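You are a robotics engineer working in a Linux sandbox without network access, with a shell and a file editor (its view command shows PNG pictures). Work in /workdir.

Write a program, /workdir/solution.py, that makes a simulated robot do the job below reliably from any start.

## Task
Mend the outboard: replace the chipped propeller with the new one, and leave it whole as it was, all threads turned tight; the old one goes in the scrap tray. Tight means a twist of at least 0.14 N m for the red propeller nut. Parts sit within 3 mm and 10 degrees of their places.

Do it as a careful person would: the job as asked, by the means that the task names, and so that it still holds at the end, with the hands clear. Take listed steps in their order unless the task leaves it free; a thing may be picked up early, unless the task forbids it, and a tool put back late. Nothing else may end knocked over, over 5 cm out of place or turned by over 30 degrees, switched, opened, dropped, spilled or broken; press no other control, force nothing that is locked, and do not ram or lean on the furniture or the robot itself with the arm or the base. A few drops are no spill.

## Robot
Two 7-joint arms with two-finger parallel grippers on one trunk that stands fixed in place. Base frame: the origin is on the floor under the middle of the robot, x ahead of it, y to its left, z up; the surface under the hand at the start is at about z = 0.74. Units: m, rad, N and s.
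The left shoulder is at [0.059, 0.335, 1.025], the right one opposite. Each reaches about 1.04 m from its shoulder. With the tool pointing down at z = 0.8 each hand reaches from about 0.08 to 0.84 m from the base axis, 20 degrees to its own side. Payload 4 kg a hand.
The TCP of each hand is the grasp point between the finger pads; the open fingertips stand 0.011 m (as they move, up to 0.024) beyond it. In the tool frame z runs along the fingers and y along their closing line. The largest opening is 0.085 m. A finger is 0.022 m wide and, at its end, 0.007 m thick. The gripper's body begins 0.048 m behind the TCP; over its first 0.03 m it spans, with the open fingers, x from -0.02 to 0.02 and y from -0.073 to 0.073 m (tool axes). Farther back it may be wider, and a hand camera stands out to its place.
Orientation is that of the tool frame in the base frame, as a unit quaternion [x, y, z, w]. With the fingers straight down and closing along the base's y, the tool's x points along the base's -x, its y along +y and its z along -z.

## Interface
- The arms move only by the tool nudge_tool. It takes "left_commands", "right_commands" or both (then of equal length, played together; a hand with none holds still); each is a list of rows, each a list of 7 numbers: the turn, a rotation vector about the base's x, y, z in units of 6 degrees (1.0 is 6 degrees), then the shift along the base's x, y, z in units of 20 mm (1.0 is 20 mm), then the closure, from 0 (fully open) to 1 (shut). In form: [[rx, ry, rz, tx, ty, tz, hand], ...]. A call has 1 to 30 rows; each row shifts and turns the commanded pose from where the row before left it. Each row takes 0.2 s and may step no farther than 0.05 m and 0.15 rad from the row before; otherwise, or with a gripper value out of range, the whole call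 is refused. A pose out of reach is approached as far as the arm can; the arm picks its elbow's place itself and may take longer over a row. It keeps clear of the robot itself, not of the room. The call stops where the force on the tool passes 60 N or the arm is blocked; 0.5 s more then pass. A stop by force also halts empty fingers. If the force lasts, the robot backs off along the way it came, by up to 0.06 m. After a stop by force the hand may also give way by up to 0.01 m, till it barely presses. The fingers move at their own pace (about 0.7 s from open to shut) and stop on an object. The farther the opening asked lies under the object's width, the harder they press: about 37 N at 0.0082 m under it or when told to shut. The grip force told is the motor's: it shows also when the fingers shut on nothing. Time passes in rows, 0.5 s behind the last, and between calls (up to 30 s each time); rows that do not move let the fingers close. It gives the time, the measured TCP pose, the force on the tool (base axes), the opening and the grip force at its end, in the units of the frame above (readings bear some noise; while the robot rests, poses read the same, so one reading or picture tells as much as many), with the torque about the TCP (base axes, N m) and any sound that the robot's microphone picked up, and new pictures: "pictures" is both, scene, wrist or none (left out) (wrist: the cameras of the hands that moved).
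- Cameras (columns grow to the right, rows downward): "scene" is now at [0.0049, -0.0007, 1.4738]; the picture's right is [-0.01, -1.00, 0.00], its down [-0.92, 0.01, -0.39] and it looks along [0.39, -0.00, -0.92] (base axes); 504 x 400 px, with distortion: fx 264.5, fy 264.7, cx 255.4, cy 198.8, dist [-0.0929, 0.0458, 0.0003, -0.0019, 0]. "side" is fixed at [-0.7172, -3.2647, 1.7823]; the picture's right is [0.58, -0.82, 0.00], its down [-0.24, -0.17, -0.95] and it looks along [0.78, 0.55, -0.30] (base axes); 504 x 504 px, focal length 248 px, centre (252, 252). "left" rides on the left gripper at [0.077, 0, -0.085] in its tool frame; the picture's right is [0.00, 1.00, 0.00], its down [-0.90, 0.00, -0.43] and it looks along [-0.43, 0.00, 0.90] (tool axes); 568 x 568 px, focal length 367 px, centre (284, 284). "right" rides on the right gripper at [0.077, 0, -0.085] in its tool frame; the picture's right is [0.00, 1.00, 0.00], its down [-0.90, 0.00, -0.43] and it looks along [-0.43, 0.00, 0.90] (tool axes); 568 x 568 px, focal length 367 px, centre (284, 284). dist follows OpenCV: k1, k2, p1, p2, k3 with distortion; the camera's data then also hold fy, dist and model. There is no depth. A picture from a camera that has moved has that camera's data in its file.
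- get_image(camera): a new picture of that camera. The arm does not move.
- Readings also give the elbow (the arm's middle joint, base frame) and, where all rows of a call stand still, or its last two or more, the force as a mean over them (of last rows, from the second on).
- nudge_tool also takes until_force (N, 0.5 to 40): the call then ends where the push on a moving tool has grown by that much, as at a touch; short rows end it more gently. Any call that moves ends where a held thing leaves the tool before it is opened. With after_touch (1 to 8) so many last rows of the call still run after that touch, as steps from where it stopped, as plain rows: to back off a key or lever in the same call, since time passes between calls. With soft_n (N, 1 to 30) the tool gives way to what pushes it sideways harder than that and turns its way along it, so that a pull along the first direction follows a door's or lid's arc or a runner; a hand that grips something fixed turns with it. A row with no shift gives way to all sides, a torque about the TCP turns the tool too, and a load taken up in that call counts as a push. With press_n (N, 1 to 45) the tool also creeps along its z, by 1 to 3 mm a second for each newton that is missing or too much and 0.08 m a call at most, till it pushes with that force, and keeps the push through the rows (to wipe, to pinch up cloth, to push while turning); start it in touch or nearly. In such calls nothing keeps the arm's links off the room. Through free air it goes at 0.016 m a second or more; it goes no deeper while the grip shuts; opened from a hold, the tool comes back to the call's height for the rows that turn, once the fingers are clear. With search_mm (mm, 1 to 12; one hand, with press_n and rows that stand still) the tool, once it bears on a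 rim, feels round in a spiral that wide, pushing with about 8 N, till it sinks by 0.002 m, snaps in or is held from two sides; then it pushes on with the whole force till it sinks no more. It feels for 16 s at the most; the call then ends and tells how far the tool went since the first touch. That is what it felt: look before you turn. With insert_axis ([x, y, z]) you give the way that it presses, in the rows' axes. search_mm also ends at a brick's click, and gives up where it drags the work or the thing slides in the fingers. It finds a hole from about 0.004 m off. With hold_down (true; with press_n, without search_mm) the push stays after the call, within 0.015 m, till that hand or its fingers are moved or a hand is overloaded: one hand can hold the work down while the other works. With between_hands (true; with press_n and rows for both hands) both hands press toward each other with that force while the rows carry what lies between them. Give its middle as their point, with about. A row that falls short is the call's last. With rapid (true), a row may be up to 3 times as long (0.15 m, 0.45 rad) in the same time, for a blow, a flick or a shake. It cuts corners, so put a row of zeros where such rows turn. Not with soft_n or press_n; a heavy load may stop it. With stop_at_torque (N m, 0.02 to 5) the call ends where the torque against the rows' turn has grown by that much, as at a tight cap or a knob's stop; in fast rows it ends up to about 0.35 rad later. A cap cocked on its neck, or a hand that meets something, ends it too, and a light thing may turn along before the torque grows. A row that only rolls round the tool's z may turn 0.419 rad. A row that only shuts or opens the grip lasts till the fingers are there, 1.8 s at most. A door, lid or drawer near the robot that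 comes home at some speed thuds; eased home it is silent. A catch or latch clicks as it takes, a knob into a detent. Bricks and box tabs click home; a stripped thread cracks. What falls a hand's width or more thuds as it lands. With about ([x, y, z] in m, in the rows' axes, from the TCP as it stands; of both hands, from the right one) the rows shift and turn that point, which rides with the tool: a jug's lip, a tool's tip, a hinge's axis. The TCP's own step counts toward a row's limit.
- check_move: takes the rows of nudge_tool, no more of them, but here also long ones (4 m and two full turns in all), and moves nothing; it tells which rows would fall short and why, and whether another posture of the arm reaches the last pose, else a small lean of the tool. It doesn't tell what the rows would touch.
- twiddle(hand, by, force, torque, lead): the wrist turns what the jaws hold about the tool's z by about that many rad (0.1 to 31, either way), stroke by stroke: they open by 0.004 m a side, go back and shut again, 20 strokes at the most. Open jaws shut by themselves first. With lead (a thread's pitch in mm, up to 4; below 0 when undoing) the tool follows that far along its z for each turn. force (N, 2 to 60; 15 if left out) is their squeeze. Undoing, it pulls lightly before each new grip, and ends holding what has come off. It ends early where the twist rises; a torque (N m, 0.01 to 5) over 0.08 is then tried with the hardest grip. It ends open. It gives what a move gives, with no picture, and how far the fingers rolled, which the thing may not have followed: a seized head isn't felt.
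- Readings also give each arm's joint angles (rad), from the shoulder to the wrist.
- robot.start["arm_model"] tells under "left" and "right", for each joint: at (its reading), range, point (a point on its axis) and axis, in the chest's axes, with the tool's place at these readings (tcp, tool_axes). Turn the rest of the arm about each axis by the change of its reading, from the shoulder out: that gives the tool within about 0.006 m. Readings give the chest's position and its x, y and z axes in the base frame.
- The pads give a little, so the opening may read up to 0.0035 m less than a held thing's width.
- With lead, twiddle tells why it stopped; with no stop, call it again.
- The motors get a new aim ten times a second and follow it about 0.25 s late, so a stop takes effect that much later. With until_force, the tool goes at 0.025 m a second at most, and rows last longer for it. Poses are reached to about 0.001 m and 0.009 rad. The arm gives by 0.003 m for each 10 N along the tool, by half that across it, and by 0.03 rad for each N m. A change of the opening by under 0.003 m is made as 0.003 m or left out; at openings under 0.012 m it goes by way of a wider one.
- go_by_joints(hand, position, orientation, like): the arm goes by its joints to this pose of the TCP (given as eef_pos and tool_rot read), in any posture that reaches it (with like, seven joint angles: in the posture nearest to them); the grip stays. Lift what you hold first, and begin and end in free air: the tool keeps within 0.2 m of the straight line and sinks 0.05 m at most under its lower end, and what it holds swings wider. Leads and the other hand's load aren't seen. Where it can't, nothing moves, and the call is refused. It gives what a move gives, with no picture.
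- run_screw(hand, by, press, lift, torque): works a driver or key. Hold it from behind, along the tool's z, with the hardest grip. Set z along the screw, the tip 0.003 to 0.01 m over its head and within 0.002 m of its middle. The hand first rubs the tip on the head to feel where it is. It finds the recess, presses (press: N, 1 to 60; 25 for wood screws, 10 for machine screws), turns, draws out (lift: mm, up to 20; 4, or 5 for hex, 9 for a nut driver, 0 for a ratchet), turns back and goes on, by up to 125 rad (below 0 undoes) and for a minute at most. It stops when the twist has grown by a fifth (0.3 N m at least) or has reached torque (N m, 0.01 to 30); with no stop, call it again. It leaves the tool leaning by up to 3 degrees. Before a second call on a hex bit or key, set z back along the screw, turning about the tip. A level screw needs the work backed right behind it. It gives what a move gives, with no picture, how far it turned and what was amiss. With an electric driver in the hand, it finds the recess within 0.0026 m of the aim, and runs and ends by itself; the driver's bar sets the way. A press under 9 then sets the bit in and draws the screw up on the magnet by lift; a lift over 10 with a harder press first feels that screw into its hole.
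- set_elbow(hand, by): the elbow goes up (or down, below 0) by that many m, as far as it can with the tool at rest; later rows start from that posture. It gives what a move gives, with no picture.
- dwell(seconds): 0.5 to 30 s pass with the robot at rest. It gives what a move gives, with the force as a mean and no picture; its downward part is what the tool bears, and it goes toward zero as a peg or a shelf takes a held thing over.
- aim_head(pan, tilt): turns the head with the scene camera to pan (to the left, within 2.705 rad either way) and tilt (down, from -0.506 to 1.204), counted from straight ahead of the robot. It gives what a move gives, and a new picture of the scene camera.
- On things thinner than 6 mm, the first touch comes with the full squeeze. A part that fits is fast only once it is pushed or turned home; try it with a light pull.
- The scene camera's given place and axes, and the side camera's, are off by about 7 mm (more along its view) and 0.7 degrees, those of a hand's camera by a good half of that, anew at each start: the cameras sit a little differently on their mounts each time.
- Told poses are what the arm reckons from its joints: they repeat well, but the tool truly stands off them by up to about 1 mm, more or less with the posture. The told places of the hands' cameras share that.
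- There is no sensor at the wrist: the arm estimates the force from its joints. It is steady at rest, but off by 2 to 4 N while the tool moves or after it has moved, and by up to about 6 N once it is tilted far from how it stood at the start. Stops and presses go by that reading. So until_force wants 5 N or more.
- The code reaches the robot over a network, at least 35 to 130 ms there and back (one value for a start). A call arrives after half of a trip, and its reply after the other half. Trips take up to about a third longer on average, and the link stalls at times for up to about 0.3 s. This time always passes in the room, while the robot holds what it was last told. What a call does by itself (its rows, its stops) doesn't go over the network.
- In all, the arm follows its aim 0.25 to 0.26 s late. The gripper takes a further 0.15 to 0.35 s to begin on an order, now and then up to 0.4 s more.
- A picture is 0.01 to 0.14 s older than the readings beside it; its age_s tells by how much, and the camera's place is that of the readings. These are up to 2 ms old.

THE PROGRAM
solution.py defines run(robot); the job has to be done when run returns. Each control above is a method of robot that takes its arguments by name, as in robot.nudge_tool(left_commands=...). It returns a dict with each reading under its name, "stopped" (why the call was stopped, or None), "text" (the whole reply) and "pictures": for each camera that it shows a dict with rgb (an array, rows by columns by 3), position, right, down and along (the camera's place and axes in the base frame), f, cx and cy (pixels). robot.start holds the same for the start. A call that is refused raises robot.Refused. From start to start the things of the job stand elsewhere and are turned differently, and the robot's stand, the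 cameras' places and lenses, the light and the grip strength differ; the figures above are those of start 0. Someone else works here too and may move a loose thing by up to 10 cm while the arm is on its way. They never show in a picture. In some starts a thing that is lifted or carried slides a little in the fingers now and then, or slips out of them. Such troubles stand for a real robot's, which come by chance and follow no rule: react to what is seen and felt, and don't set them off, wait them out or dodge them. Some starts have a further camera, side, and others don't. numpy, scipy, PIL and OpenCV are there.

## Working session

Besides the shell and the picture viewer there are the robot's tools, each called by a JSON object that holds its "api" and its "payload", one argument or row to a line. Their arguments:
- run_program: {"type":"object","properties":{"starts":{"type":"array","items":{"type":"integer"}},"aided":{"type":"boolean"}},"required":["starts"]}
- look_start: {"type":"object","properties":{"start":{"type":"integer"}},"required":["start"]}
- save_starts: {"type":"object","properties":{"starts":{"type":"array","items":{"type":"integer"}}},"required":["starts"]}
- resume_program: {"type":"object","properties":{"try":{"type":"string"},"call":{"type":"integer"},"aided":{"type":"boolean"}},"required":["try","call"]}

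Start 0 reads:
clock: 0.0
left_eef_pos: [0.4395, 0.1351, 1.0917]
left_tool_rot: [-0.001, 1.0, -0.001, 0.001]
left_wrist_force: [0.1, -0.1, 0.0]
left_wrist_torque: [0.03, -0.01, -0.02]
left_grip_width: 0.0851
left_gripper_force: 0.1
left_joint angles: [-0.225, 0.483, -1.148, 1.365, 0.436, 1.564, 2.262]
left_elbow: [0.2431, 0.3809, 1.4001]
right_eef_pos: [0.4646, -0.2821, 1.0841]
right_tool_rot: [0.0, 1.0, 0.0, 0.001]
right_wrist_force: [0.0, 0.0, 0.0]
right_wrist_torque: [-0.02, 0.01, -0.01]
right_grip_width: 0.0851
right_gripper_force: 0.0
right_joint angles: [-0.689, 0.513, -1.321, 1.447, 0.496, 1.557, 2.538]
right_elbow: [0.2091, -0.4661, 1.394]
chest position: [0.0, 0.0001, 1.0246]
chest axes: [[1.0, 0.0004, 0.0], [-0.0004, 1.0, 0.0], [0.0, 0.0, 1.0]]
head pan, tilt: [-0.01, 1.175]
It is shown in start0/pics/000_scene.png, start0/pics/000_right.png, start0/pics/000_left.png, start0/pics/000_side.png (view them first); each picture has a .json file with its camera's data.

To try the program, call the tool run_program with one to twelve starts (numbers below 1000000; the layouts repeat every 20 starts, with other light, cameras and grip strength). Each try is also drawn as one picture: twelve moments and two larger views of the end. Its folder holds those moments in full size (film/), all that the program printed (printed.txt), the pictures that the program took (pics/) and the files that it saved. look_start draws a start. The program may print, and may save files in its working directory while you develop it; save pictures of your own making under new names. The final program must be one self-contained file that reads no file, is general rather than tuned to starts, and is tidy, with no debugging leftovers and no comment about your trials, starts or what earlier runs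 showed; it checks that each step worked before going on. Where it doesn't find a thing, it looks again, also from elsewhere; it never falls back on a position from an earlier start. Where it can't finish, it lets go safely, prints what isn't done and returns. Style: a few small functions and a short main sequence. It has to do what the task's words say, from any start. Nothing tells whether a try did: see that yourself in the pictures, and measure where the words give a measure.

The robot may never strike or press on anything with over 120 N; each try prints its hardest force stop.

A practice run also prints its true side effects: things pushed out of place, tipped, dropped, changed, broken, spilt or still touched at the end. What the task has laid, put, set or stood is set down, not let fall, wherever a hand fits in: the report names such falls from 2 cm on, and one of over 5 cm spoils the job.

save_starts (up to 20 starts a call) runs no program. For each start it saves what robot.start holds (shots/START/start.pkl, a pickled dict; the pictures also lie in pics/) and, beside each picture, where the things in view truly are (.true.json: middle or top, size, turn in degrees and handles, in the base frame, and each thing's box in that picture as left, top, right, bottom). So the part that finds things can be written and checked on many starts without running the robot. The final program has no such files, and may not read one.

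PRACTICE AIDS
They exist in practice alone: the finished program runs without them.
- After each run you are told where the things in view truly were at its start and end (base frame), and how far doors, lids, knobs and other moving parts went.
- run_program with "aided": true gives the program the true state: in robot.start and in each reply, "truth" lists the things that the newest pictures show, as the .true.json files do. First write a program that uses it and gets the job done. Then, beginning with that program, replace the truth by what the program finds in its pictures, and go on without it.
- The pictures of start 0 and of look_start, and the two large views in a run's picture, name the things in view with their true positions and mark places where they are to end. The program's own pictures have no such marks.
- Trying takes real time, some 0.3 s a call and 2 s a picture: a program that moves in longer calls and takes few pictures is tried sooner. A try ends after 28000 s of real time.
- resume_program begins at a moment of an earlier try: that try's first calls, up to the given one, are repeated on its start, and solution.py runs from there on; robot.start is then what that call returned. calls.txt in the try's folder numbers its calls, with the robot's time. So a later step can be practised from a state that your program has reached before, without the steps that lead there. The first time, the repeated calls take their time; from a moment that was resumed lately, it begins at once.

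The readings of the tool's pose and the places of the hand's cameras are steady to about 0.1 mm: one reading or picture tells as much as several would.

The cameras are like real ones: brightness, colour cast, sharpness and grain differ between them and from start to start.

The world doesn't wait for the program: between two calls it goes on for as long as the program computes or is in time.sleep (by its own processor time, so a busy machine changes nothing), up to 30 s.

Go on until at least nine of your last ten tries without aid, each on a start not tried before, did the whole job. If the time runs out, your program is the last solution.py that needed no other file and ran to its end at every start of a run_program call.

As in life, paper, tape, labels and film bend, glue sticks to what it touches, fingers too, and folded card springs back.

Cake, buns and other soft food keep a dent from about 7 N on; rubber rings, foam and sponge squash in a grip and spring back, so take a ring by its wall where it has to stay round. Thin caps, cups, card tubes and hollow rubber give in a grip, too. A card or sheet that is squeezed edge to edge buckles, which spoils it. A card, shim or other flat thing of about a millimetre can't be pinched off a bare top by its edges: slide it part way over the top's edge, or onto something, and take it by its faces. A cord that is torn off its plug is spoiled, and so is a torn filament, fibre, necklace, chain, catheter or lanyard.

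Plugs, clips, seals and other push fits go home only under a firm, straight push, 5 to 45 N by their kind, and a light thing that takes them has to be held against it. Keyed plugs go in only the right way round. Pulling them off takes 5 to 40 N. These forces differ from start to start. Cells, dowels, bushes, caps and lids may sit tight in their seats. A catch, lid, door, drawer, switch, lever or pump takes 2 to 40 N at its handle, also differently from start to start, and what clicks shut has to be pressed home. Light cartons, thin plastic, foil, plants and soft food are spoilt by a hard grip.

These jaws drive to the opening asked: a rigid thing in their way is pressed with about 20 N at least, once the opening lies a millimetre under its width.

```bash
cd /workdir; ls -laR . | head -50; for f in start0/pics/*.json; do echo $f; cat $f; echo; done; nproc; python3 -V
```

```text
.:
total 16
drwxr-xr-x  4 agent agent 4096 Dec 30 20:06 .
drwxr-xr-x 22 root  root  4096 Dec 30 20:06 ..
drwxr-xr-x  2 agent agent 4096 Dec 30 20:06 pics
drwxr-xr-x  3 agent agent 4096 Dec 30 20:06 start0

./pics:
total 8
drwxr-xr-x 2 agent agent 4096 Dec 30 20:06 .
drwxr-xr-x 4 agent agent 4096 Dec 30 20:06 ..

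./start0:
total 12
drwxr-xr-x 3 agent agent 4096 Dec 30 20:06 .
drwxr-xr-x 4 agent agent 4096 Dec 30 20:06 ..
drwxr-xr-x 2 agent agent 4096 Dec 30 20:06 pics

./start0/pics:
total 1536
drwxr-xr-x 2 agent agent   4096 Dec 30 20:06 .
drwxr-xr-x 3 agent agent   4096 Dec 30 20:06 ..
-rw-r--r-- 1 agent agent    196 Jan  1  1970 000_left.json
-rw-r--r-- 1 agent agent 462510 Jan  1  1970 000_left.png
-rw-r--r-- 1 agent agent    196 Jan  1  1970 000_right.json
-rw-r--r-- 1 agent agent 372369 Jan  1  1970 000_right.png
-rw-r--r-- 1 agent agent    277 Jan  1  1970 000_scene.json
-rw-r--r-- 1 agent agent 297289 Jan  1  1970 000_scene.png
-rw-r--r-- 1 agent agent    199 Jan  1  1970 000_side.json
-rw-r--r-- 1 agent agent 411539 Jan  1  1970 000_side.png
start0/pics/000_left.json
{"position": [0.3634, 0.1355, 1.1761], "right": [-0.0011, 1.0, -0.001], "down": [0.9022, 0.0014, 0.4314], "along": [0.4314, -0.0004, -0.9022], "f": 367.4, "cx": 284.0, "cy": 284.0, "age_s": 0.025}
start0/pics/000_right.json
{"position": [0.3876, -0.2815, 1.1688], "right": [0.0002, 1.0, 0.0013], "down": [0.9022, -0.0007, 0.4315], "along": [0.4315, 0.0012, -0.9022], "f": 367.4, "cx": 284.0, "cy": 284.0, "age_s": 0.029}
start0/pics/000_scene.json
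{"position": [0.0049, -0.0007, 1.4738], "right": [-0.0108, -0.9999, 0.0], "down": [-0.9227, 0.01, -0.3853], "along": [0.3853, -0.0042, -0.9228], "f": 264.5, "cx": 255.4, "cy": 198.8, "fy": 264.7, "dist": [-0.0929, 0.0458, 0.0003, -0.0019, 0], "model": "radial", "age_s": 0.046}
start0/pics/000_side.json
{"position": [-0.7172, -3.2647, 1.7823], "right": [0.579, -0.8153, 0.0], "down": [-0.2448, -0.1738, -0.9539], "along": [0.7777, 0.5523, -0.3002], "f": 248.0, "cx": 252.0, "cy": 252.0, "age_s": 0.055}
2
Python 3.13.15
```

View /workdir/start0/pics/000_scene.png

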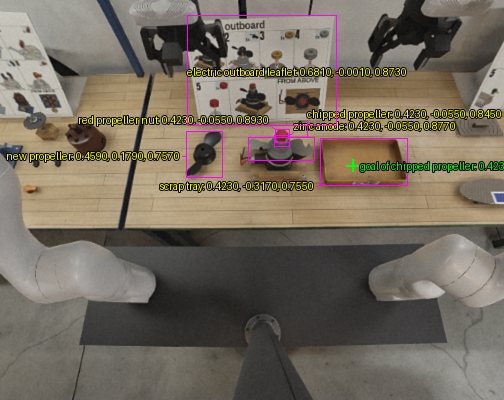

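View /workdir/start0/pics/000_right.png

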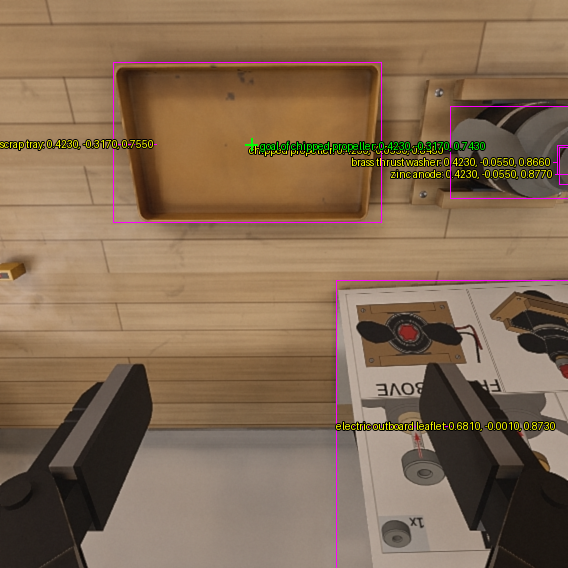

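View /workdir/start0/pics/000_left.png

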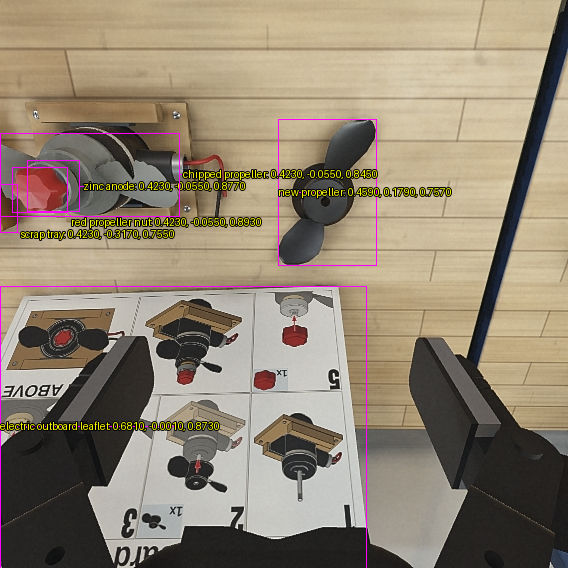

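View /workdir/start0/pics/000_side.png

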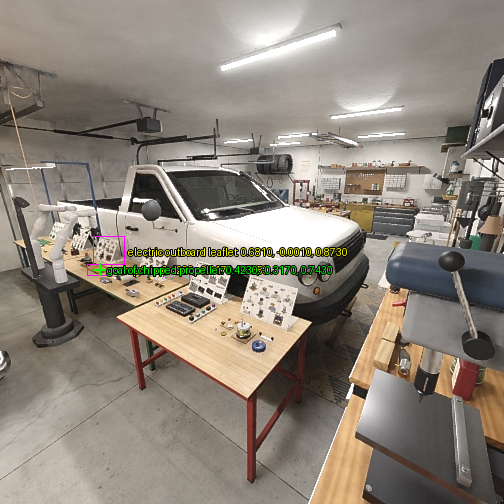

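{"api": "save_starts", "payload": {
  "starts": [0,1,2,3,4,5,6,7,8,9,10,11,12,13,14,15,16,17,18,19]
}}

```text
shots/0: start.pkl, pics/000_scene.true.json, pics/000_right.true.json, pics/000_left.true.json, pics/000_side.true.json
shots/1: start.pkl, pics/000_scene.true.json, pics/000_right.true.json, pics/000_left.true.json, pics/000_side.true.json
shots/2: start.pkl, pics/000_scene.true.json, pics/000_right.true.json, pics/000_left.true.json, pics/000_side.true.json
shots/3: start.pkl, pics/000_scene.true.json, pics/000_right.true.json, pics/000_left.true.json, pics/000_side.true.json
shots/4: start.pkl, pics/000_scene.true.json, pics/000_right.true.json, pics/000_left.true.json, pics/000_side.true.json
shots/5: start.pkl, pics/000_scene.true.json, pics/000_right.true.json, pics/000_left.true.json, pics/000_side.true.json
shots/6: start.pkl, pics/000_scene.true.json, pics/000_right.true.json, pics/000_left.true.json, pics/000_side.true.json
shots/7: start.pkl, pics/000_scene.true.json, pics/000_right.true.json, pics/000_left.true.json, pics/000_side.true.json
shots/8: start.pkl, pics/000_scene.true.json, pics/000_right.true.json, pics/000_left.true.json, pics/000_side.true.json
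shots/9: start.pkl, pics/000_scene.true.json, pics/000_right.true.json, pics/000_left.true.json, pics/000_side.true.json
shots/10: start.pkl, pics/000_scene.true.json, pics/000_right.true.json, pics/000_left.true.json, pics/000_side.true.json
shots/11: start.pkl, pics/000_scene.true.json, pics/000_right.true.json, pics/000_left.true.json, pics/000_side.true.json
shots/12: start.pkl, pics/000_scene.true.json, pics/000_right.true.json, pics/000_left.true.json, pics/000_side.true.json
shots/13: start.pkl, pics/000_scene.true.json, pics/000_right.true.json, pics/000_left.true.json, pics/000_side.true.json
shots/14: start.pkl, pics/000_scene.true.json, pics/000_right.true.json, pics/000_left.true.json, pics/000_side.true.json
shots/15: start.pkl, pics/000_scene.true.json, pics/000_right.true.json, pics/000_left.true.json, pics/000_side.true.json
shots/16: start.pkl, pics/000_scene.true.json, pics/000_right.true.json, pics/000_left.true.json, pics/000_side.true.json
shots/17: start.pkl, pics/000_scene.true.json, pics/000_right.true.json, pics/000_left.true.json, pics/000_side.true.json
shots/18: start.pkl, pics/000_scene.true.json, pics/000_right.true.json, pics/000_left.true.json, pics/000_side.true.json
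shots/19: start.pkl, pics/000_scene.true.json, pics/000_right.true.json, pics/000_left.true.json, pics/000_side.true.json
```

```bash
cd /workdir; ls -R shots/0; cat shots/0/pics/000_scene.true.json; echo; cat shots/0/pics/000_left.true.json; echo; python3 -c "
import pickle
s=pickle.load(open('shots/0/start.pkl','rb'))
for k,v in s.items():
    if k=='pictures':
        for c,p in v.items(): print(c,{a:(b.shape if hasattr(b,'shape') else b) for a,b in p.items()})
    else: print(k,v)
"
```

```text
shots/0:
pics
start.pkl

shots/0/pics:
000_left.json
000_left.png
000_left.true.json
000_right.json
000_right.png
000_right.true.json
000_scene.json
000_scene.png
000_scene.true.json
000_side.json
000_side.png
000_side.true.json
{"time_s": 0.0, "things": [{"name": "new propeller", "centre": [0.459, 0.179, 0.757], "size": [0.184, 0.072, 0.034], "yaw": 160.0, "tilt": 0, "foot_top_z": [0.74, 0.774], "box": [186, 131, 222, 177]}, {"name": "brass thrust washer", "centre": [0.423, -0.055, 0.866], "size": [0.029, 0.029, 0.008], "yaw": -90.0, "tilt": 0, "foot_top_z": [0.862, 0.87]}, {"name": "zinc anode", "centre": [0.423, -0.055, 0.877], "size": [0.037, 0.037, 0.014], "yaw": -90.0, "tilt": 0, "foot_top_z": [0.87, 0.884], "box": [274, 135, 289, 146]}, {"name": "red propeller nut", "centre": [0.423, -0.055, 0.893], "size": [0.032, 0.035, 0.019], "yaw": -90.0, "tilt": 0, "foot_top_z": [0.884, 0.903], "box": [275, 129, 289, 142]}, {"name": "chipped propeller", "centre": [0.423, -0.055, 0.845], "size": [0.184, 0.072, 0.034], "yaw": -90.0, "tilt": 0, "foot_top_z": [0.828, 0.862], "box": [248, 137, 314, 160]}, {"name": "scrap tray", "top": [0.423, -0.317, 0.743], "size": [0.236, 0.136], "yaw": 90.0}, {"name": "scrap tray", "centre": [0.423, -0.317, 0.755], "size": [0.25, 0.15, 0.03], "yaw":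 -90.0, "tilt": 0, "foot_top_z": [0.74, 0.77], "box": [320, 138, 407, 185]}, {"name": "electric outboard leaflet", "centre": [0.681, -0.001, 0.873], "size": [0.42, 0.193, 0.265], "yaw": -87.0, "tilt": 0, "foot_top_z": [0.74, 1.005], "box": [187, 15, 336, 125]}]}
{"time_s": 0.0, "things": [{"name": "new propeller", "centre": [0.459, 0.179, 0.757], "size": [0.184, 0.072, 0.034], "yaw": 160.0, "tilt": 0, "foot_top_z": [0.74, 0.774], "box": [278, 119, 376, 265]}, {"name": "brass thrust washer", "centre": [0.423, -0.055, 0.866], "size": [0.029, 0.029, 0.008], "yaw": -90.0, "tilt": 0, "foot_top_z": [0.862, 0.87]}, {"name": "zinc anode", "centre": [0.423, -0.055, 0.877], "size": [0.037, 0.037, 0.014], "yaw": -90.0, "tilt": 0, "foot_top_z": [0.87, 0.884], "box": [27, 160, 79, 211]}, {"name": "red propeller nut", "centre": [0.423, -0.055, 0.893], "size": [0.032, 0.035, 0.019], "yaw": -90.0, "tilt": 0, "foot_top_z": [0.884, 0.903], "box": [12, 167, 67, 212]}, {"name": "chipped propeller", "centre": [0.423, -0.055, 0.845], "size": [0.184, 0.072, 0.034], "yaw": -90.0, "tilt": 0, "foot_top_z": [0.828, 0.862], "box": [0, 133, 179, 216]}, {"name": "scrap tray", "top": [0.423, -0.317, 0.743], "size": [0.236, 0.136], "yaw": 90.0}, {"name": "scrap tray", "centre": [0.423, -0.317, 0.755], "size": [0.25, 0.15, 0.03], "yaw": -90.0, "tilt": 0, "foot_top_z": [0.74, 0.77], "box": [0, 184, 17, 232]}, {"name": "electric outboard leaflet", "centre": [0.681, -0.001, 0.873], "size": [0.42, 0.193, 0.265], "yaw": -87.0, "tilt": 0, "foot_top_z": [0.74, 1.005], "box": [0, 286, 366, 568]}]}
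stopped None
text clock: 0.0
left_eef_pos: [0.4395, 0.1351, 1.0917]
left_tool_rot: [-0.001, 1.0, -0.001, 0.001]
left_wrist_force: [0.1, -0.1, 0.0]
left_wrist_torque: [0.03, -0.01, -0.02]
left_grip_width: 0.0851
left_gripper_force: 0.1
left_joint angles: [-0.225, 0.483, -1.148, 1.365, 0.436, 1.564, 2.262]
left_elbow: [0.2431, 0.3809, 1.4001]
right_eef_pos: [0.4646, -0.2821, 1.0841]
right_tool_rot: [0.0, 1.0, 0.0, 0.001]
right_wrist_force: [0.0, 0.0, 0.0]
right_wrist_torque: [-0.02, 0.01, -0.01]
right_grip_width: 0.0851
right_gripper_force: 0.0
right_joint angles: [-0.689, 0.513, -1.321, 1.447, 0.496, 1.557, 2.538]
right_elbow: [0.2091, -0.4661, 1.394]
chest position: [0.0, 0.0001, 1.0246]
chest axes: [[1.0, 0.0004, 0.0], [-0.0004, 1.0, 0.0], [0.0, 0.0, 1.0]]
head pan, tilt: [-0.01, 1.175]
clock 0.0
left_eef_pos [0.4395, 0.1351, 1.0917]
left_tool_rot [-0.001, 1.0, -0.001, 0.001]
left_wrist_force [0.1, -0.1, 0.0]
left_wrist_torque [0.03, -0.01, -0.02]
left_grip_width 0.0851
left_gripper_force 0.1
left_joint angles [-0.225, 0.483, -1.148, 1.365, 0.436, 1.564, 2.262]
left_elbow [0.2431, 0.3809, 1.4001]
right_eef_pos [0.4646, -0.2821, 1.0841]
right_tool_rot [0.0, 1.0, 0.0, 0.001]
right_wrist_force [0.0, 0.0, 0.0]
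right_wrist_torque [-0.02, 0.01, -0.01]
right_grip_width 0.0851
right_gripper_force 0.0
right_joint angles [-0.689, 0.513, -1.321, 1.447, 0.496, 1.557, 2.538]
right_elbow [0.2091, -0.4661, 1.394]
chest position [0.0, 0.0001, 1.0246]
chest axes [[1.0, 0.0004, 0.0], [-0.0004, 1.0, 0.0], [0.0, 0.0, 1.0]]
head pan, tilt [-0.01, 1.175]
scene {'position': (3,), 'right': (3,), 'down': (3,), 'along': (3,), 'f': 264.5, 'cx': 255.4, 'cy': 198.8, 'fy': 264.7, 'dist': (5,), 'model': 'radial', 'age_s': 0.046, 'rgb': (400, 504, 3)}
right {'position': (3,), 'right': (3,), 'down': (3,), 'along': (3,), 'f': 367.4, 'cx': 284.0, 'cy': 284.0, 'age_s': 0.029, 'rgb': (568, 568, 3)}
left {'position': (3,), 'right': (3,), 'down': (3,), 'along': (3,), 'f': 367.4, 'cx': 284.0, 'cy': 284.0, 'age_s': 0.025, 'rgb': (568, 568, 3)}
side {'position': (3,), 'right': (3,), 'down': (3,), 'along': (3,), 'f': 248.0, 'cx': 252.0, 'cy': 252.0, 'age_s': 0.055, 'rgb': (504, 504, 3)}
arm_model {'left': {'at': [-0.22515, 0.48276, -1.14825, 1.3645, 0.43686, 1.56399, 2.26264], 'range': [[-3.05433, 3.05433], [-2.19911, 2.19911], [-3.05433, 3.05433], [0.03491, 2.53073], [-3.05433, 3.05433], [-2.04204, 2.04204], [-3.05433, 3.05433]], 'point': [[0.06, 0.33, -0.1284], [0.0588, 0.3352, 0.0], [0.1526, 0.3633, 0.1863], [0.2433, 0.3814, 0.3754], [0.372, 0.2172, 0.3771], [0.4395, 0.1356, 0.3766], [0.4395, 0.1352, 0.2091]], 'axis': [[0.0, 0.0, -1.0], [-0.2232, 0.9748, 0.0], [0.4525, 0.1036, 0.8857], [0.6959, 0.58, -0.4234], [0.6385, -0.7696, -0.0048], [0.7696, 0.6385, -0.0003], [0.001, -0.0017, -1.0]], 'slides': [False, False, False, False, False, False, False], 'tcp': [0.4396, 0.135, 0.0671], 'tool_axes': [[-1.0, -0.0007, -0.001], [-0.0007, 1.0, -0.0017], [0.001, -0.0017, -1.0]]}, 'right': {'at': [-0.68958, 0.51295, -1.32121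, 1.44705, 0.49567, 1.55683, 2.53771], 'range': [[-3.05433, 3.05433], [-2.19911, 2.19911], [-3.05433, 3.05433], [0.03491, 2.53073], [-3.05433, 3.05433], [-2.04204, 2.04204], [-3.05433, 3.05433]], 'point': [[0.06, -0.33, -0.1284], [0.0566, -0.3341, 0.0], [0.1322, -0.4048, 0.1833], [0.2087, -0.4658, 0.3696], [0.3771, -0.3429, 0.37], [0.4642, -0.2826, 0.3687], [0.4643, -0.2824, 0.2012]], 'axis': [[0.0, 0.0, 1.0], [0.6362, 0.7715, 0.0], [-0.3786, 0.3123, -0.8713], [-0.4943, 0.7277, 0.4756], [-0.8233, -0.5675, 0.0127], [-0.5675, 0.8233, 0.0001], [-0.0009, -0.0007, 1.0]], 'slides': [False, False, False, False, False, False, False], 'tcp': [0.4644, -0.2823, 0.0592], 'tool_axes': [[-1.0, 0.0003, -0.0009], [0.0003, 1.0, 0.0007], [0.0009, 0.0007, -1.0]]}}
```

```bash
cd /workdir; python3 -c "
import json,pickle,glob
for i in range(20):
    T={}
    for f in glob.glob(f'shots/{i}/pics/*.true.json'):
        for t in json.load(open(f))['things']:
            if 'centre' in t: T[t['name']]=t
    s=pickle.load(open(f'shots/{i}/start.pkl','rb'))
    print('---',i,s['left_eef_pos'],s['right_eef_pos'],s['head pan, tilt'],s['chest position'])
    for n,t in sorted(T.items()): print('  ',n,t['centre'],t['size'],t['yaw'],t['foot_top_z'])
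"
python3 -c "
from PIL import Image
for k in range(2):
    W=Image.new('RGB',(504*4,400*3))
    for j in range(10):
        W.paste(Image.open(f'shots/{k*10+j}/pics/000_scene.png'),((j%4)*504,(j//4)*400))
    W.save(f'm{k}.png')
"
```

```text
--- 0 [0.4395, 0.1351, 1.0917] [0.4646, -0.2821, 1.0841] [-0.01, 1.175] [0.0, 0.0001, 1.0246]
   brass thrust washer [0.423, -0.055, 0.866] [0.029, 0.029, 0.008] -90.0 [0.862, 0.87]
   chipped propeller [0.423, -0.055, 0.845] [0.184, 0.072, 0.034] -90.0 [0.828, 0.862]
   electric outboard leaflet [0.681, -0.001, 0.873] [0.42, 0.193, 0.265] -87.0 [0.74, 1.005]
   new propeller [0.459, 0.179, 0.757] [0.184, 0.072, 0.034] 160.0 [0.74, 0.774]
   red propeller nut [0.423, -0.055, 0.893] [0.032, 0.035, 0.019] -90.0 [0.884, 0.903]
   scrap tray [0.423, -0.317, 0.755] [0.25, 0.15, 0.03] -90.0 [0.74, 0.77]
   zinc anode [0.423, -0.055, 0.877] [0.037, 0.037, 0.014] -90.0 [0.87, 0.884]
--- 1 [0.3552, 0.2922, 1.1824] [0.4534, -0.0767, 1.0923] [0.18, 1.096] [-0.0, -0.0, 1.0248]
   chipped propeller [0.423, 0.095, 0.845] [0.184, 0.072, 0.034] -90.0 [0.828, 0.862]
   electric outboard leaflet [0.701, 0.107, 0.873] [0.42, 0.193, 0.265] -86.0 [0.74, 1.005]
   new propeller [0.37, 0.321, 0.757] [0.184, 0.072, 0.034] -53.0 [0.74, 0.774]
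   red propeller nut [0.423, 0.095, 0.893] [0.032, 0.035, 0.019] -90.0 [0.884, 0.903]
   scrap tray [0.423, -0.167, 0.755] [0.25, 0.15, 0.03] -90.0 [0.74, 0.77]
   zinc anode [0.423, 0.095, 0.877] [0.037, 0.037, 0.014] -90.0 [0.87, 0.884]
--- 2 [0.3927, 0.2393, 1.1571] [0.3628, -0.0989, 1.1478] [-0.03, 1.108] [-0.0001, 0.0, 1.0248]
   chipped propeller [0.473, 0.045, 0.845] [0.184, 0.072, 0.034] -90.0 [0.828, 0.862]
   new propeller [0.438, 0.255, 0.757] [0.184, 0.072, 0.034] 147.0 [0.74, 0.774]
   red propeller nut [0.473, 0.045, 0.893] [0.032, 0.035, 0.019] -90.0 [0.884, 0.903]
   scrap tray [0.473, -0.217, 0.755] [0.25, 0.15, 0.03] -90.0 [0.74, 0.77]
   zinc anode [0.473, 0.045, 0.877] [0.037, 0.037, 0.014] -90.0 [0.87, 0.884]
--- 3 [0.4104, 0.2085, 1.1596] [0.3548, -0.1247, 1.1742] [0.044, 0.876] [-0.0001, 0.0001, 1.0248]
   brass thrust washer [0.623, -0.005, 0.866] [0.029, 0.029, 0.008] -90.0 [0.862, 0.87]
   chipped propeller [0.623, -0.005, 0.845] [0.184, 0.072, 0.034] -90.0 [0.828, 0.862]
   new propeller [0.564, 0.236, 0.757] [0.184, 0.072, 0.034] -41.0 [0.74, 0.774]
   red propeller nut [0.623, -0.005, 0.893] [0.032, 0.035, 0.019] -90.0 [0.884, 0.903]
   zinc anode [0.623, -0.005, 0.877] [0.037, 0.037, 0.014] -90.0 [0.87, 0.884]
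--- 4 [0.3611, 0.285, 1.1719] [0.4557, -0.0632, 1.1273] [0.031, 1.075] [-0.0001, 0.0001, 1.025]
   chipped propeller [0.473, 0.095, 0.845] [0.184, 0.072, 0.034] -90.0 [0.828, 0.862]
   electric outboard leaflet [0.735, -0.018, 0.873] [0.42, 0.193, 0.265] -99.0 [0.74, 1.005]
   new propeller [0.57, 0.338, 0.757] [0.184, 0.072, 0.034] 121.0 [0.74, 0.774]
   red propeller nut [0.473, 0.095, 0.893] [0.032, 0.035, 0.019] -90.0 [0.884, 0.903]
   scrap tray [0.473, -0.167, 0.755] [0.25, 0.15, 0.03] -90.0 [0.74, 0.77]
   zinc anode [0.473, 0.095, 0.877] [0.037, 0.037, 0.014] -90.0 [0.87, 0.884]
--- 5 [0.3542, 0.1247, 1.1585] [0.4197, -0.1879, 1.1021] [0.033, 0.958] [0.0001, 0.0, 1.0248]
   chipped propeller [0.423, -0.005, 0.845] [0.184, 0.072, 0.034] -90.0 [0.828, 0.862]
   electric outboard leaflet [0.707, -0.093, 0.873] [0.42, 0.193, 0.265] -87.0 [0.74, 1.005]
   new propeller [0.459, 0.261, 0.757] [0.184, 0.072, 0.034] -121.0 [0.74, 0.774]
   red propeller nut [0.423, -0.005, 0.893] [0.032, 0.035, 0.019] -90.0 [0.884, 0.903]
   scrap tray [0.423, -0.267, 0.755] [0.25, 0.15, 0.03] -90.0 [0.74, 0.77]
   zinc anode [0.423, -0.005, 0.877] [0.037, 0.037, 0.014] -90.0 [0.87, 0.884]
--- 6 [0.4004, 0.2252, 1.0918] [0.3395, -0.1619, 1.1854] [0.054, 0.96] [0.0001, 0.0001, 1.0249]
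   brass thrust washer [0.423, -0.005, 0.866] [0.029, 0.029, 0.008] -90.0 [0.862, 0.87]
   chipped propeller [0.423, -0.005, 0.845] [0.184, 0.072, 0.034] -90.0 [0.828, 0.862]
   new propeller [0.549, 0.299, 0.757] [0.184, 0.072, 0.034] -121.0 [0.74, 0.774]
   red propeller nut [0.423, -0.005, 0.893] [0.032, 0.035, 0.019] -90.0 [0.884, 0.903]
   zinc anode [0.423, -0.005, 0.877] [0.037, 0.037, 0.014] -90.0 [0.87, 0.884]
--- 7 [0.3453, 0.1479, 1.161] [0.4208, -0.1848, 1.1325] [0.054, 1.077] [-0.0001, 0.0001, 1.0248]
   chipped propeller [0.423, -0.005, 0.845] [0.184, 0.072, 0.034] -90.0 [0.828, 0.862]
   electric outboard leaflet [0.659, -0.049, 0.873] [0.42, 0.193, 0.265] -88.0 [0.74, 1.005]
   new propeller [0.346, 0.253, 0.757] [0.184, 0.072, 0.034] -49.0 [0.74, 0.774]
   red propeller nut [0.423, -0.005, 0.893] [0.032, 0.035, 0.019] -90.0 [0.884, 0.903]
   scrap tray [0.423, -0.267, 0.755] [0.25, 0.15, 0.03] -90.0 [0.74, 0.77]
   zinc anode [0.423, -0.005, 0.877] [0.037, 0.037, 0.014] -90.0 [0.87, 0.884]
--- 8 [0.3625, 0.1009, 1.1829] [0.4092, -0.2101, 1.0826] [-0.293, 1.023] [0.0001, -0.0, 1.0248]
   brass thrust washer [0.523, -0.055, 0.866] [0.029, 0.029, 0.008] -90.0 [0.862, 0.87]
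   chipped propeller [0.523, -0.055, 0.845] [0.184, 0.072, 0.034] -90.0 [0.828, 0.862]
   new propeller [0.471, 0.16, 0.757] [0.184, 0.072, 0.034] -113.0 [0.74, 0.774]
   red propeller nut [0.523, -0.055, 0.893] [0.032, 0.035, 0.019] -90.0 [0.884, 0.903]
   scrap tray [0.523, -0.317, 0.755] [0.25, 0.15, 0.03] -90.0 [0.74, 0.77]
   zinc anode [0.523, -0.055, 0.877] [0.037, 0.037, 0.014] -90.0 [0.87, 0.884]
--- 9 [0.4175, 0.1929, 1.1266] [0.4456, -0.1137, 1.0868] [-0.023, 1.005] [-0.0001, -0.0001, 1.0247]
   chipped propeller [0.473, 0.045, 0.845] [0.184, 0.072, 0.034] -90.0 [0.828, 0.862]
   electric outboard leaflet [0.717, 0.132, 0.873] [0.42, 0.193, 0.265] -102.0 [0.74, 1.005]
   new propeller [0.45, 0.252, 0.757] [0.184, 0.072, 0.034] 34.0 [0.74, 0.774]
   red propeller nut [0.473, 0.045, 0.893] [0.032, 0.035, 0.019] -90.0 [0.884, 0.903]
   scrap tray [0.473, -0.217, 0.755] [0.25, 0.15, 0.03] -90.0 [0.74, 0.77]
   zinc anode [0.473, 0.045, 0.877] [0.037, 0.037, 0.014] -90.0 [0.87, 0.884]
--- 10 [0.4411, 0.1286, 1.0576] [0.4619, -0.287, 1.0996] [-0.126, 0.958] [-0.0001, 0.0001, 1.0248]
   brass thrust washer [0.473, -0.105, 0.866] [0.029, 0.029, 0.008] -90.0 [0.862, 0.87]
   chipped propeller [0.473, -0.105, 0.845] [0.184, 0.072, 0.034] -90.0 [0.828, 0.862]
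   electric outboard leaflet [0.726, -0.161, 0.873] [0.42, 0.193, 0.265] -90.0 [0.74, 1.005]
   new propeller [0.562, 0.213, 0.757] [0.184, 0.072, 0.034] 18.0 [0.74, 0.774]
   red propeller nut [0.473, -0.105, 0.893] [0.032, 0.035, 0.019] -90.0 [0.884, 0.903]
   scrap tray [0.473, -0.367, 0.755] [0.25, 0.15, 0.03] -90.0 [0.74, 0.77]
   zinc anode [0.473, -0.105, 0.877] [0.037, 0.037, 0.014] -90.0 [0.87, 0.884]
--- 11 [0.4226, 0.1817, 1.147] [0.3609, -0.1064, 1.1632] [-0.105, 1.084] [0.0, 0.0, 1.0247]
   chipped propeller [0.473, 0.045, 0.845] [0.184, 0.072, 0.034] -90.0 [0.828, 0.862]
   new propeller [0.413, 0.218, 0.757] [0.184, 0.072, 0.034] -100.0 [0.74, 0.774]
   red propeller nut [0.473, 0.045, 0.893] [0.032, 0.035, 0.019] -90.0 [0.884, 0.903]
   scrap tray [0.473, -0.217, 0.755] [0.25, 0.15, 0.03] -90.0 [0.74, 0.77]
   zinc anode [0.473, 0.045, 0.877] [0.037, 0.037, 0.014] -90.0 [0.87, 0.884]
--- 12 [0.3528, 0.1306, 1.1779] [0.4335, -0.1541, 1.0926] [0.07, 1.058] [0.0001, -0.0, 1.0249]
   chipped propeller [0.423, -0.005, 0.845] [0.184, 0.072, 0.034] -90.0 [0.828, 0.862]
   electric outboard leaflet [0.692, 0.052, 0.873] [0.42, 0.193, 0.265] -96.0 [0.74, 1.005]
   new propeller [0.366, 0.292, 0.757] [0.184, 0.072, 0.034] 174.0 [0.74, 0.774]
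   red propeller nut [0.423, -0.005, 0.893] [0.032, 0.035, 0.019] -90.0 [0.884, 0.903]
   scrap tray [0.423, -0.267, 0.755] [0.25, 0.15, 0.03] -90.0 [0.74, 0.77]
   zinc anode [0.423, -0.005, 0.877] [0.037, 0.037, 0.014] -90.0 [0.87, 0.884]
--- 13 [0.3714, 0.058, 1.1574] [0.4756, -0.2631, 1.0792] [-0.281, 1.148] [0.0, -0.0001, 1.0247]
   chipped propeller [0.423, -0.105, 0.845] [0.184, 0.072, 0.034] -90.0 [0.828, 0.862]
   electric outboard leaflet [0.698, -0.161, 0.873] [0.42, 0.193, 0.265] -86.0 [0.74, 1.005]
   new propeller [0.567, 0.21, 0.757] [0.184, 0.072, 0.034] 163.0 [0.74, 0.774]
   red propeller nut [0.423, -0.105, 0.893] [0.032, 0.035, 0.019] -90.0 [0.884, 0.903]
   scrap tray [0.423, -0.367, 0.755] [0.25, 0.15, 0.03] -90.0 [0.74, 0.77]
   zinc anode [0.423, -0.105, 0.877] [0.037, 0.037, 0.014] -90.0 [0.87, 0.884]
--- 14 [0.4198, 0.1876, 1.1003] [0.4332, -0.1521, 1.0805] [0.07, 1.004] [0.0001, -0.0001, 1.0248]
   brass thrust washer [0.473, 0.045, 0.866] [0.029, 0.029, 0.008] -90.0 [0.862, 0.87]
   chipped propeller [0.473, 0.045, 0.845] [0.184, 0.072, 0.034] -90.0 [0.828, 0.862]
   electric outboard leaflet [0.75, 0.061, 0.873] [0.42, 0.193, 0.265] -87.0 [0.74, 1.005]
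   new propeller [0.493, 0.197, 0.757] [0.184, 0.072, 0.034] 40.0 [0.74, 0.774]
   red propeller nut [0.473, 0.045, 0.893] [0.032, 0.035, 0.019] -90.0 [0.884, 0.903]
   scrap tray [0.473, -0.217, 0.755] [0.25, 0.15, 0.03] -90.0 [0.74, 0.77]
   zinc anode [0.473, 0.045, 0.877] [0.037, 0.037, 0.014] -90.0 [0.87, 0.884]
--- 15 [0.5389, 0.0688, 1.1197] [0.3753, -0.2659, 1.1592] [-0.251, 1.086] [0.0001, 0.0, 1.0248]
   chipped propeller [0.423, -0.055, 0.845] [0.184, 0.072, 0.034] -90.0 [0.828, 0.862]
   electric outboard leaflet [0.69, -0.14, 0.873] [0.42, 0.193, 0.265] -87.0 [0.74, 1.005]
   new propeller [0.389, 0.128, 0.757] [0.184, 0.072, 0.034] -175.0 [0.74, 0.774]
   red propeller nut [0.423, -0.055, 0.893] [0.032, 0.035, 0.019] -90.0 [0.884, 0.903]
   scrap tray [0.423, -0.317, 0.755] [0.25, 0.15, 0.03] -90.0 [0.74, 0.77]
   zinc anode [0.423, -0.055, 0.877] [0.037, 0.037, 0.014] -90.0 [0.87, 0.884]
--- 16 [0.3958, 0.2336, 1.1317] [0.4216, -0.1823, 1.0963] [0.162, 1.026] [0.0, 0.0002, 1.025]
   brass thrust washer [0.473, 0.045, 0.866] [0.029, 0.029, 0.008] -90.0 [0.862, 0.87]
   chipped propeller [0.473, 0.045, 0.845] [0.184, 0.072, 0.034] -90.0 [0.828, 0.862]
   electric outboard leaflet [0.668, -0.068, 0.873] [0.42, 0.193, 0.265] -89.0 [0.74, 1.005]
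   new propeller [0.433, 0.291, 0.757] [0.184, 0.072, 0.034] 74.0 [0.74, 0.774]
   red propeller nut [0.473, 0.045, 0.893] [0.032, 0.035, 0.019] -90.0 [0.884, 0.903]
   scrap tray [0.473, -0.217, 0.755] [0.25, 0.15, 0.03] -90.0 [0.74, 0.77]
   zinc anode [0.473, 0.045, 0.877] [0.037, 0.037, 0.014] -90.0 [0.87, 0.884]
--- 17 [0.424, 0.1758, 1.152] [0.4279, -0.1681, 1.1452] [-0.089, 0.955] [0.0, 0.0001, 1.0248]
   chipped propeller [0.473, -0.005, 0.845] [0.184, 0.072, 0.034] -90.0 [0.828, 0.862]
   new propeller [0.466, 0.205, 0.757] [0.184, 0.072, 0.034] 102.0 [0.74, 0.774]
   red propeller nut [0.473, -0.005, 0.893] [0.032, 0.035, 0.019] -90.0 [0.884, 0.903]
   scrap tray [0.473, -0.267, 0.755] [0.25, 0.15, 0.03] -90.0 [0.74, 0.77]
   zinc anode [0.473, -0.005, 0.877] [0.037, 0.037, 0.014] -90.0 [0.87, 0.884]
--- 18 [0.4149, 0.1989, 1.1346] [0.4425, -0.1227, 1.11] [0.07, 0.951] [0.0001, 0.0001, 1.0248]
   chipped propeller [0.473, 0.045, 0.845] [0.184, 0.072, 0.034] -90.0 [0.828, 0.862]
   electric outboard leaflet [0.726, -0.008, 0.873] [0.42, 0.193, 0.265] -81.0 [0.74, 1.005]
   new propeller [0.418, 0.262, 0.757] [0.184, 0.072, 0.034] -10.0 [0.74, 0.774]
   red propeller nut [0.473, 0.045, 0.893] [0.032, 0.035, 0.019] -90.0 [0.884, 0.903]
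   scrap tray [0.473, -0.217, 0.755] [0.25, 0.15, 0.03] -90.0 [0.74, 0.77]
   zinc anode [0.473, 0.045, 0.877] [0.037, 0.037, 0.014] -90.0 [0.87, 0.884]
--- 19 [0.4579, 0.0425, 1.186] [0.4376, -0.3219, 1.0835] [-0.332, 0.955] [-0.0001, -0.0, 1.0247]
   brass thrust washer [0.473, -0.105, 0.866] [0.029, 0.029, 0.008] -90.0 [0.862, 0.87]
   chipped propeller [0.473, -0.105, 0.845] [0.184, 0.072, 0.034] -90.0 [0.828, 0.862]
   electric outboard leaflet [0.726, -0.198, 0.873] [0.42, 0.193, 0.265] -83.0 [0.74, 1.005]
   new propeller [0.457, 0.106, 0.757] [0.184, 0.072, 0.034] 162.0 [0.74, 0.774]
   red propeller nut [0.473, -0.105, 0.893] [0.032, 0.035, 0.019] -90.0 [0.884, 0.903]
   scrap tray [0.473, -0.367, 0.755] [0.25, 0.15, 0.03] -90.0 [0.74, 0.77]
   zinc anode [0.473, -0.105, 0.877] [0.037, 0.037, 0.014] -90.0 [0.87, 0.884]
```

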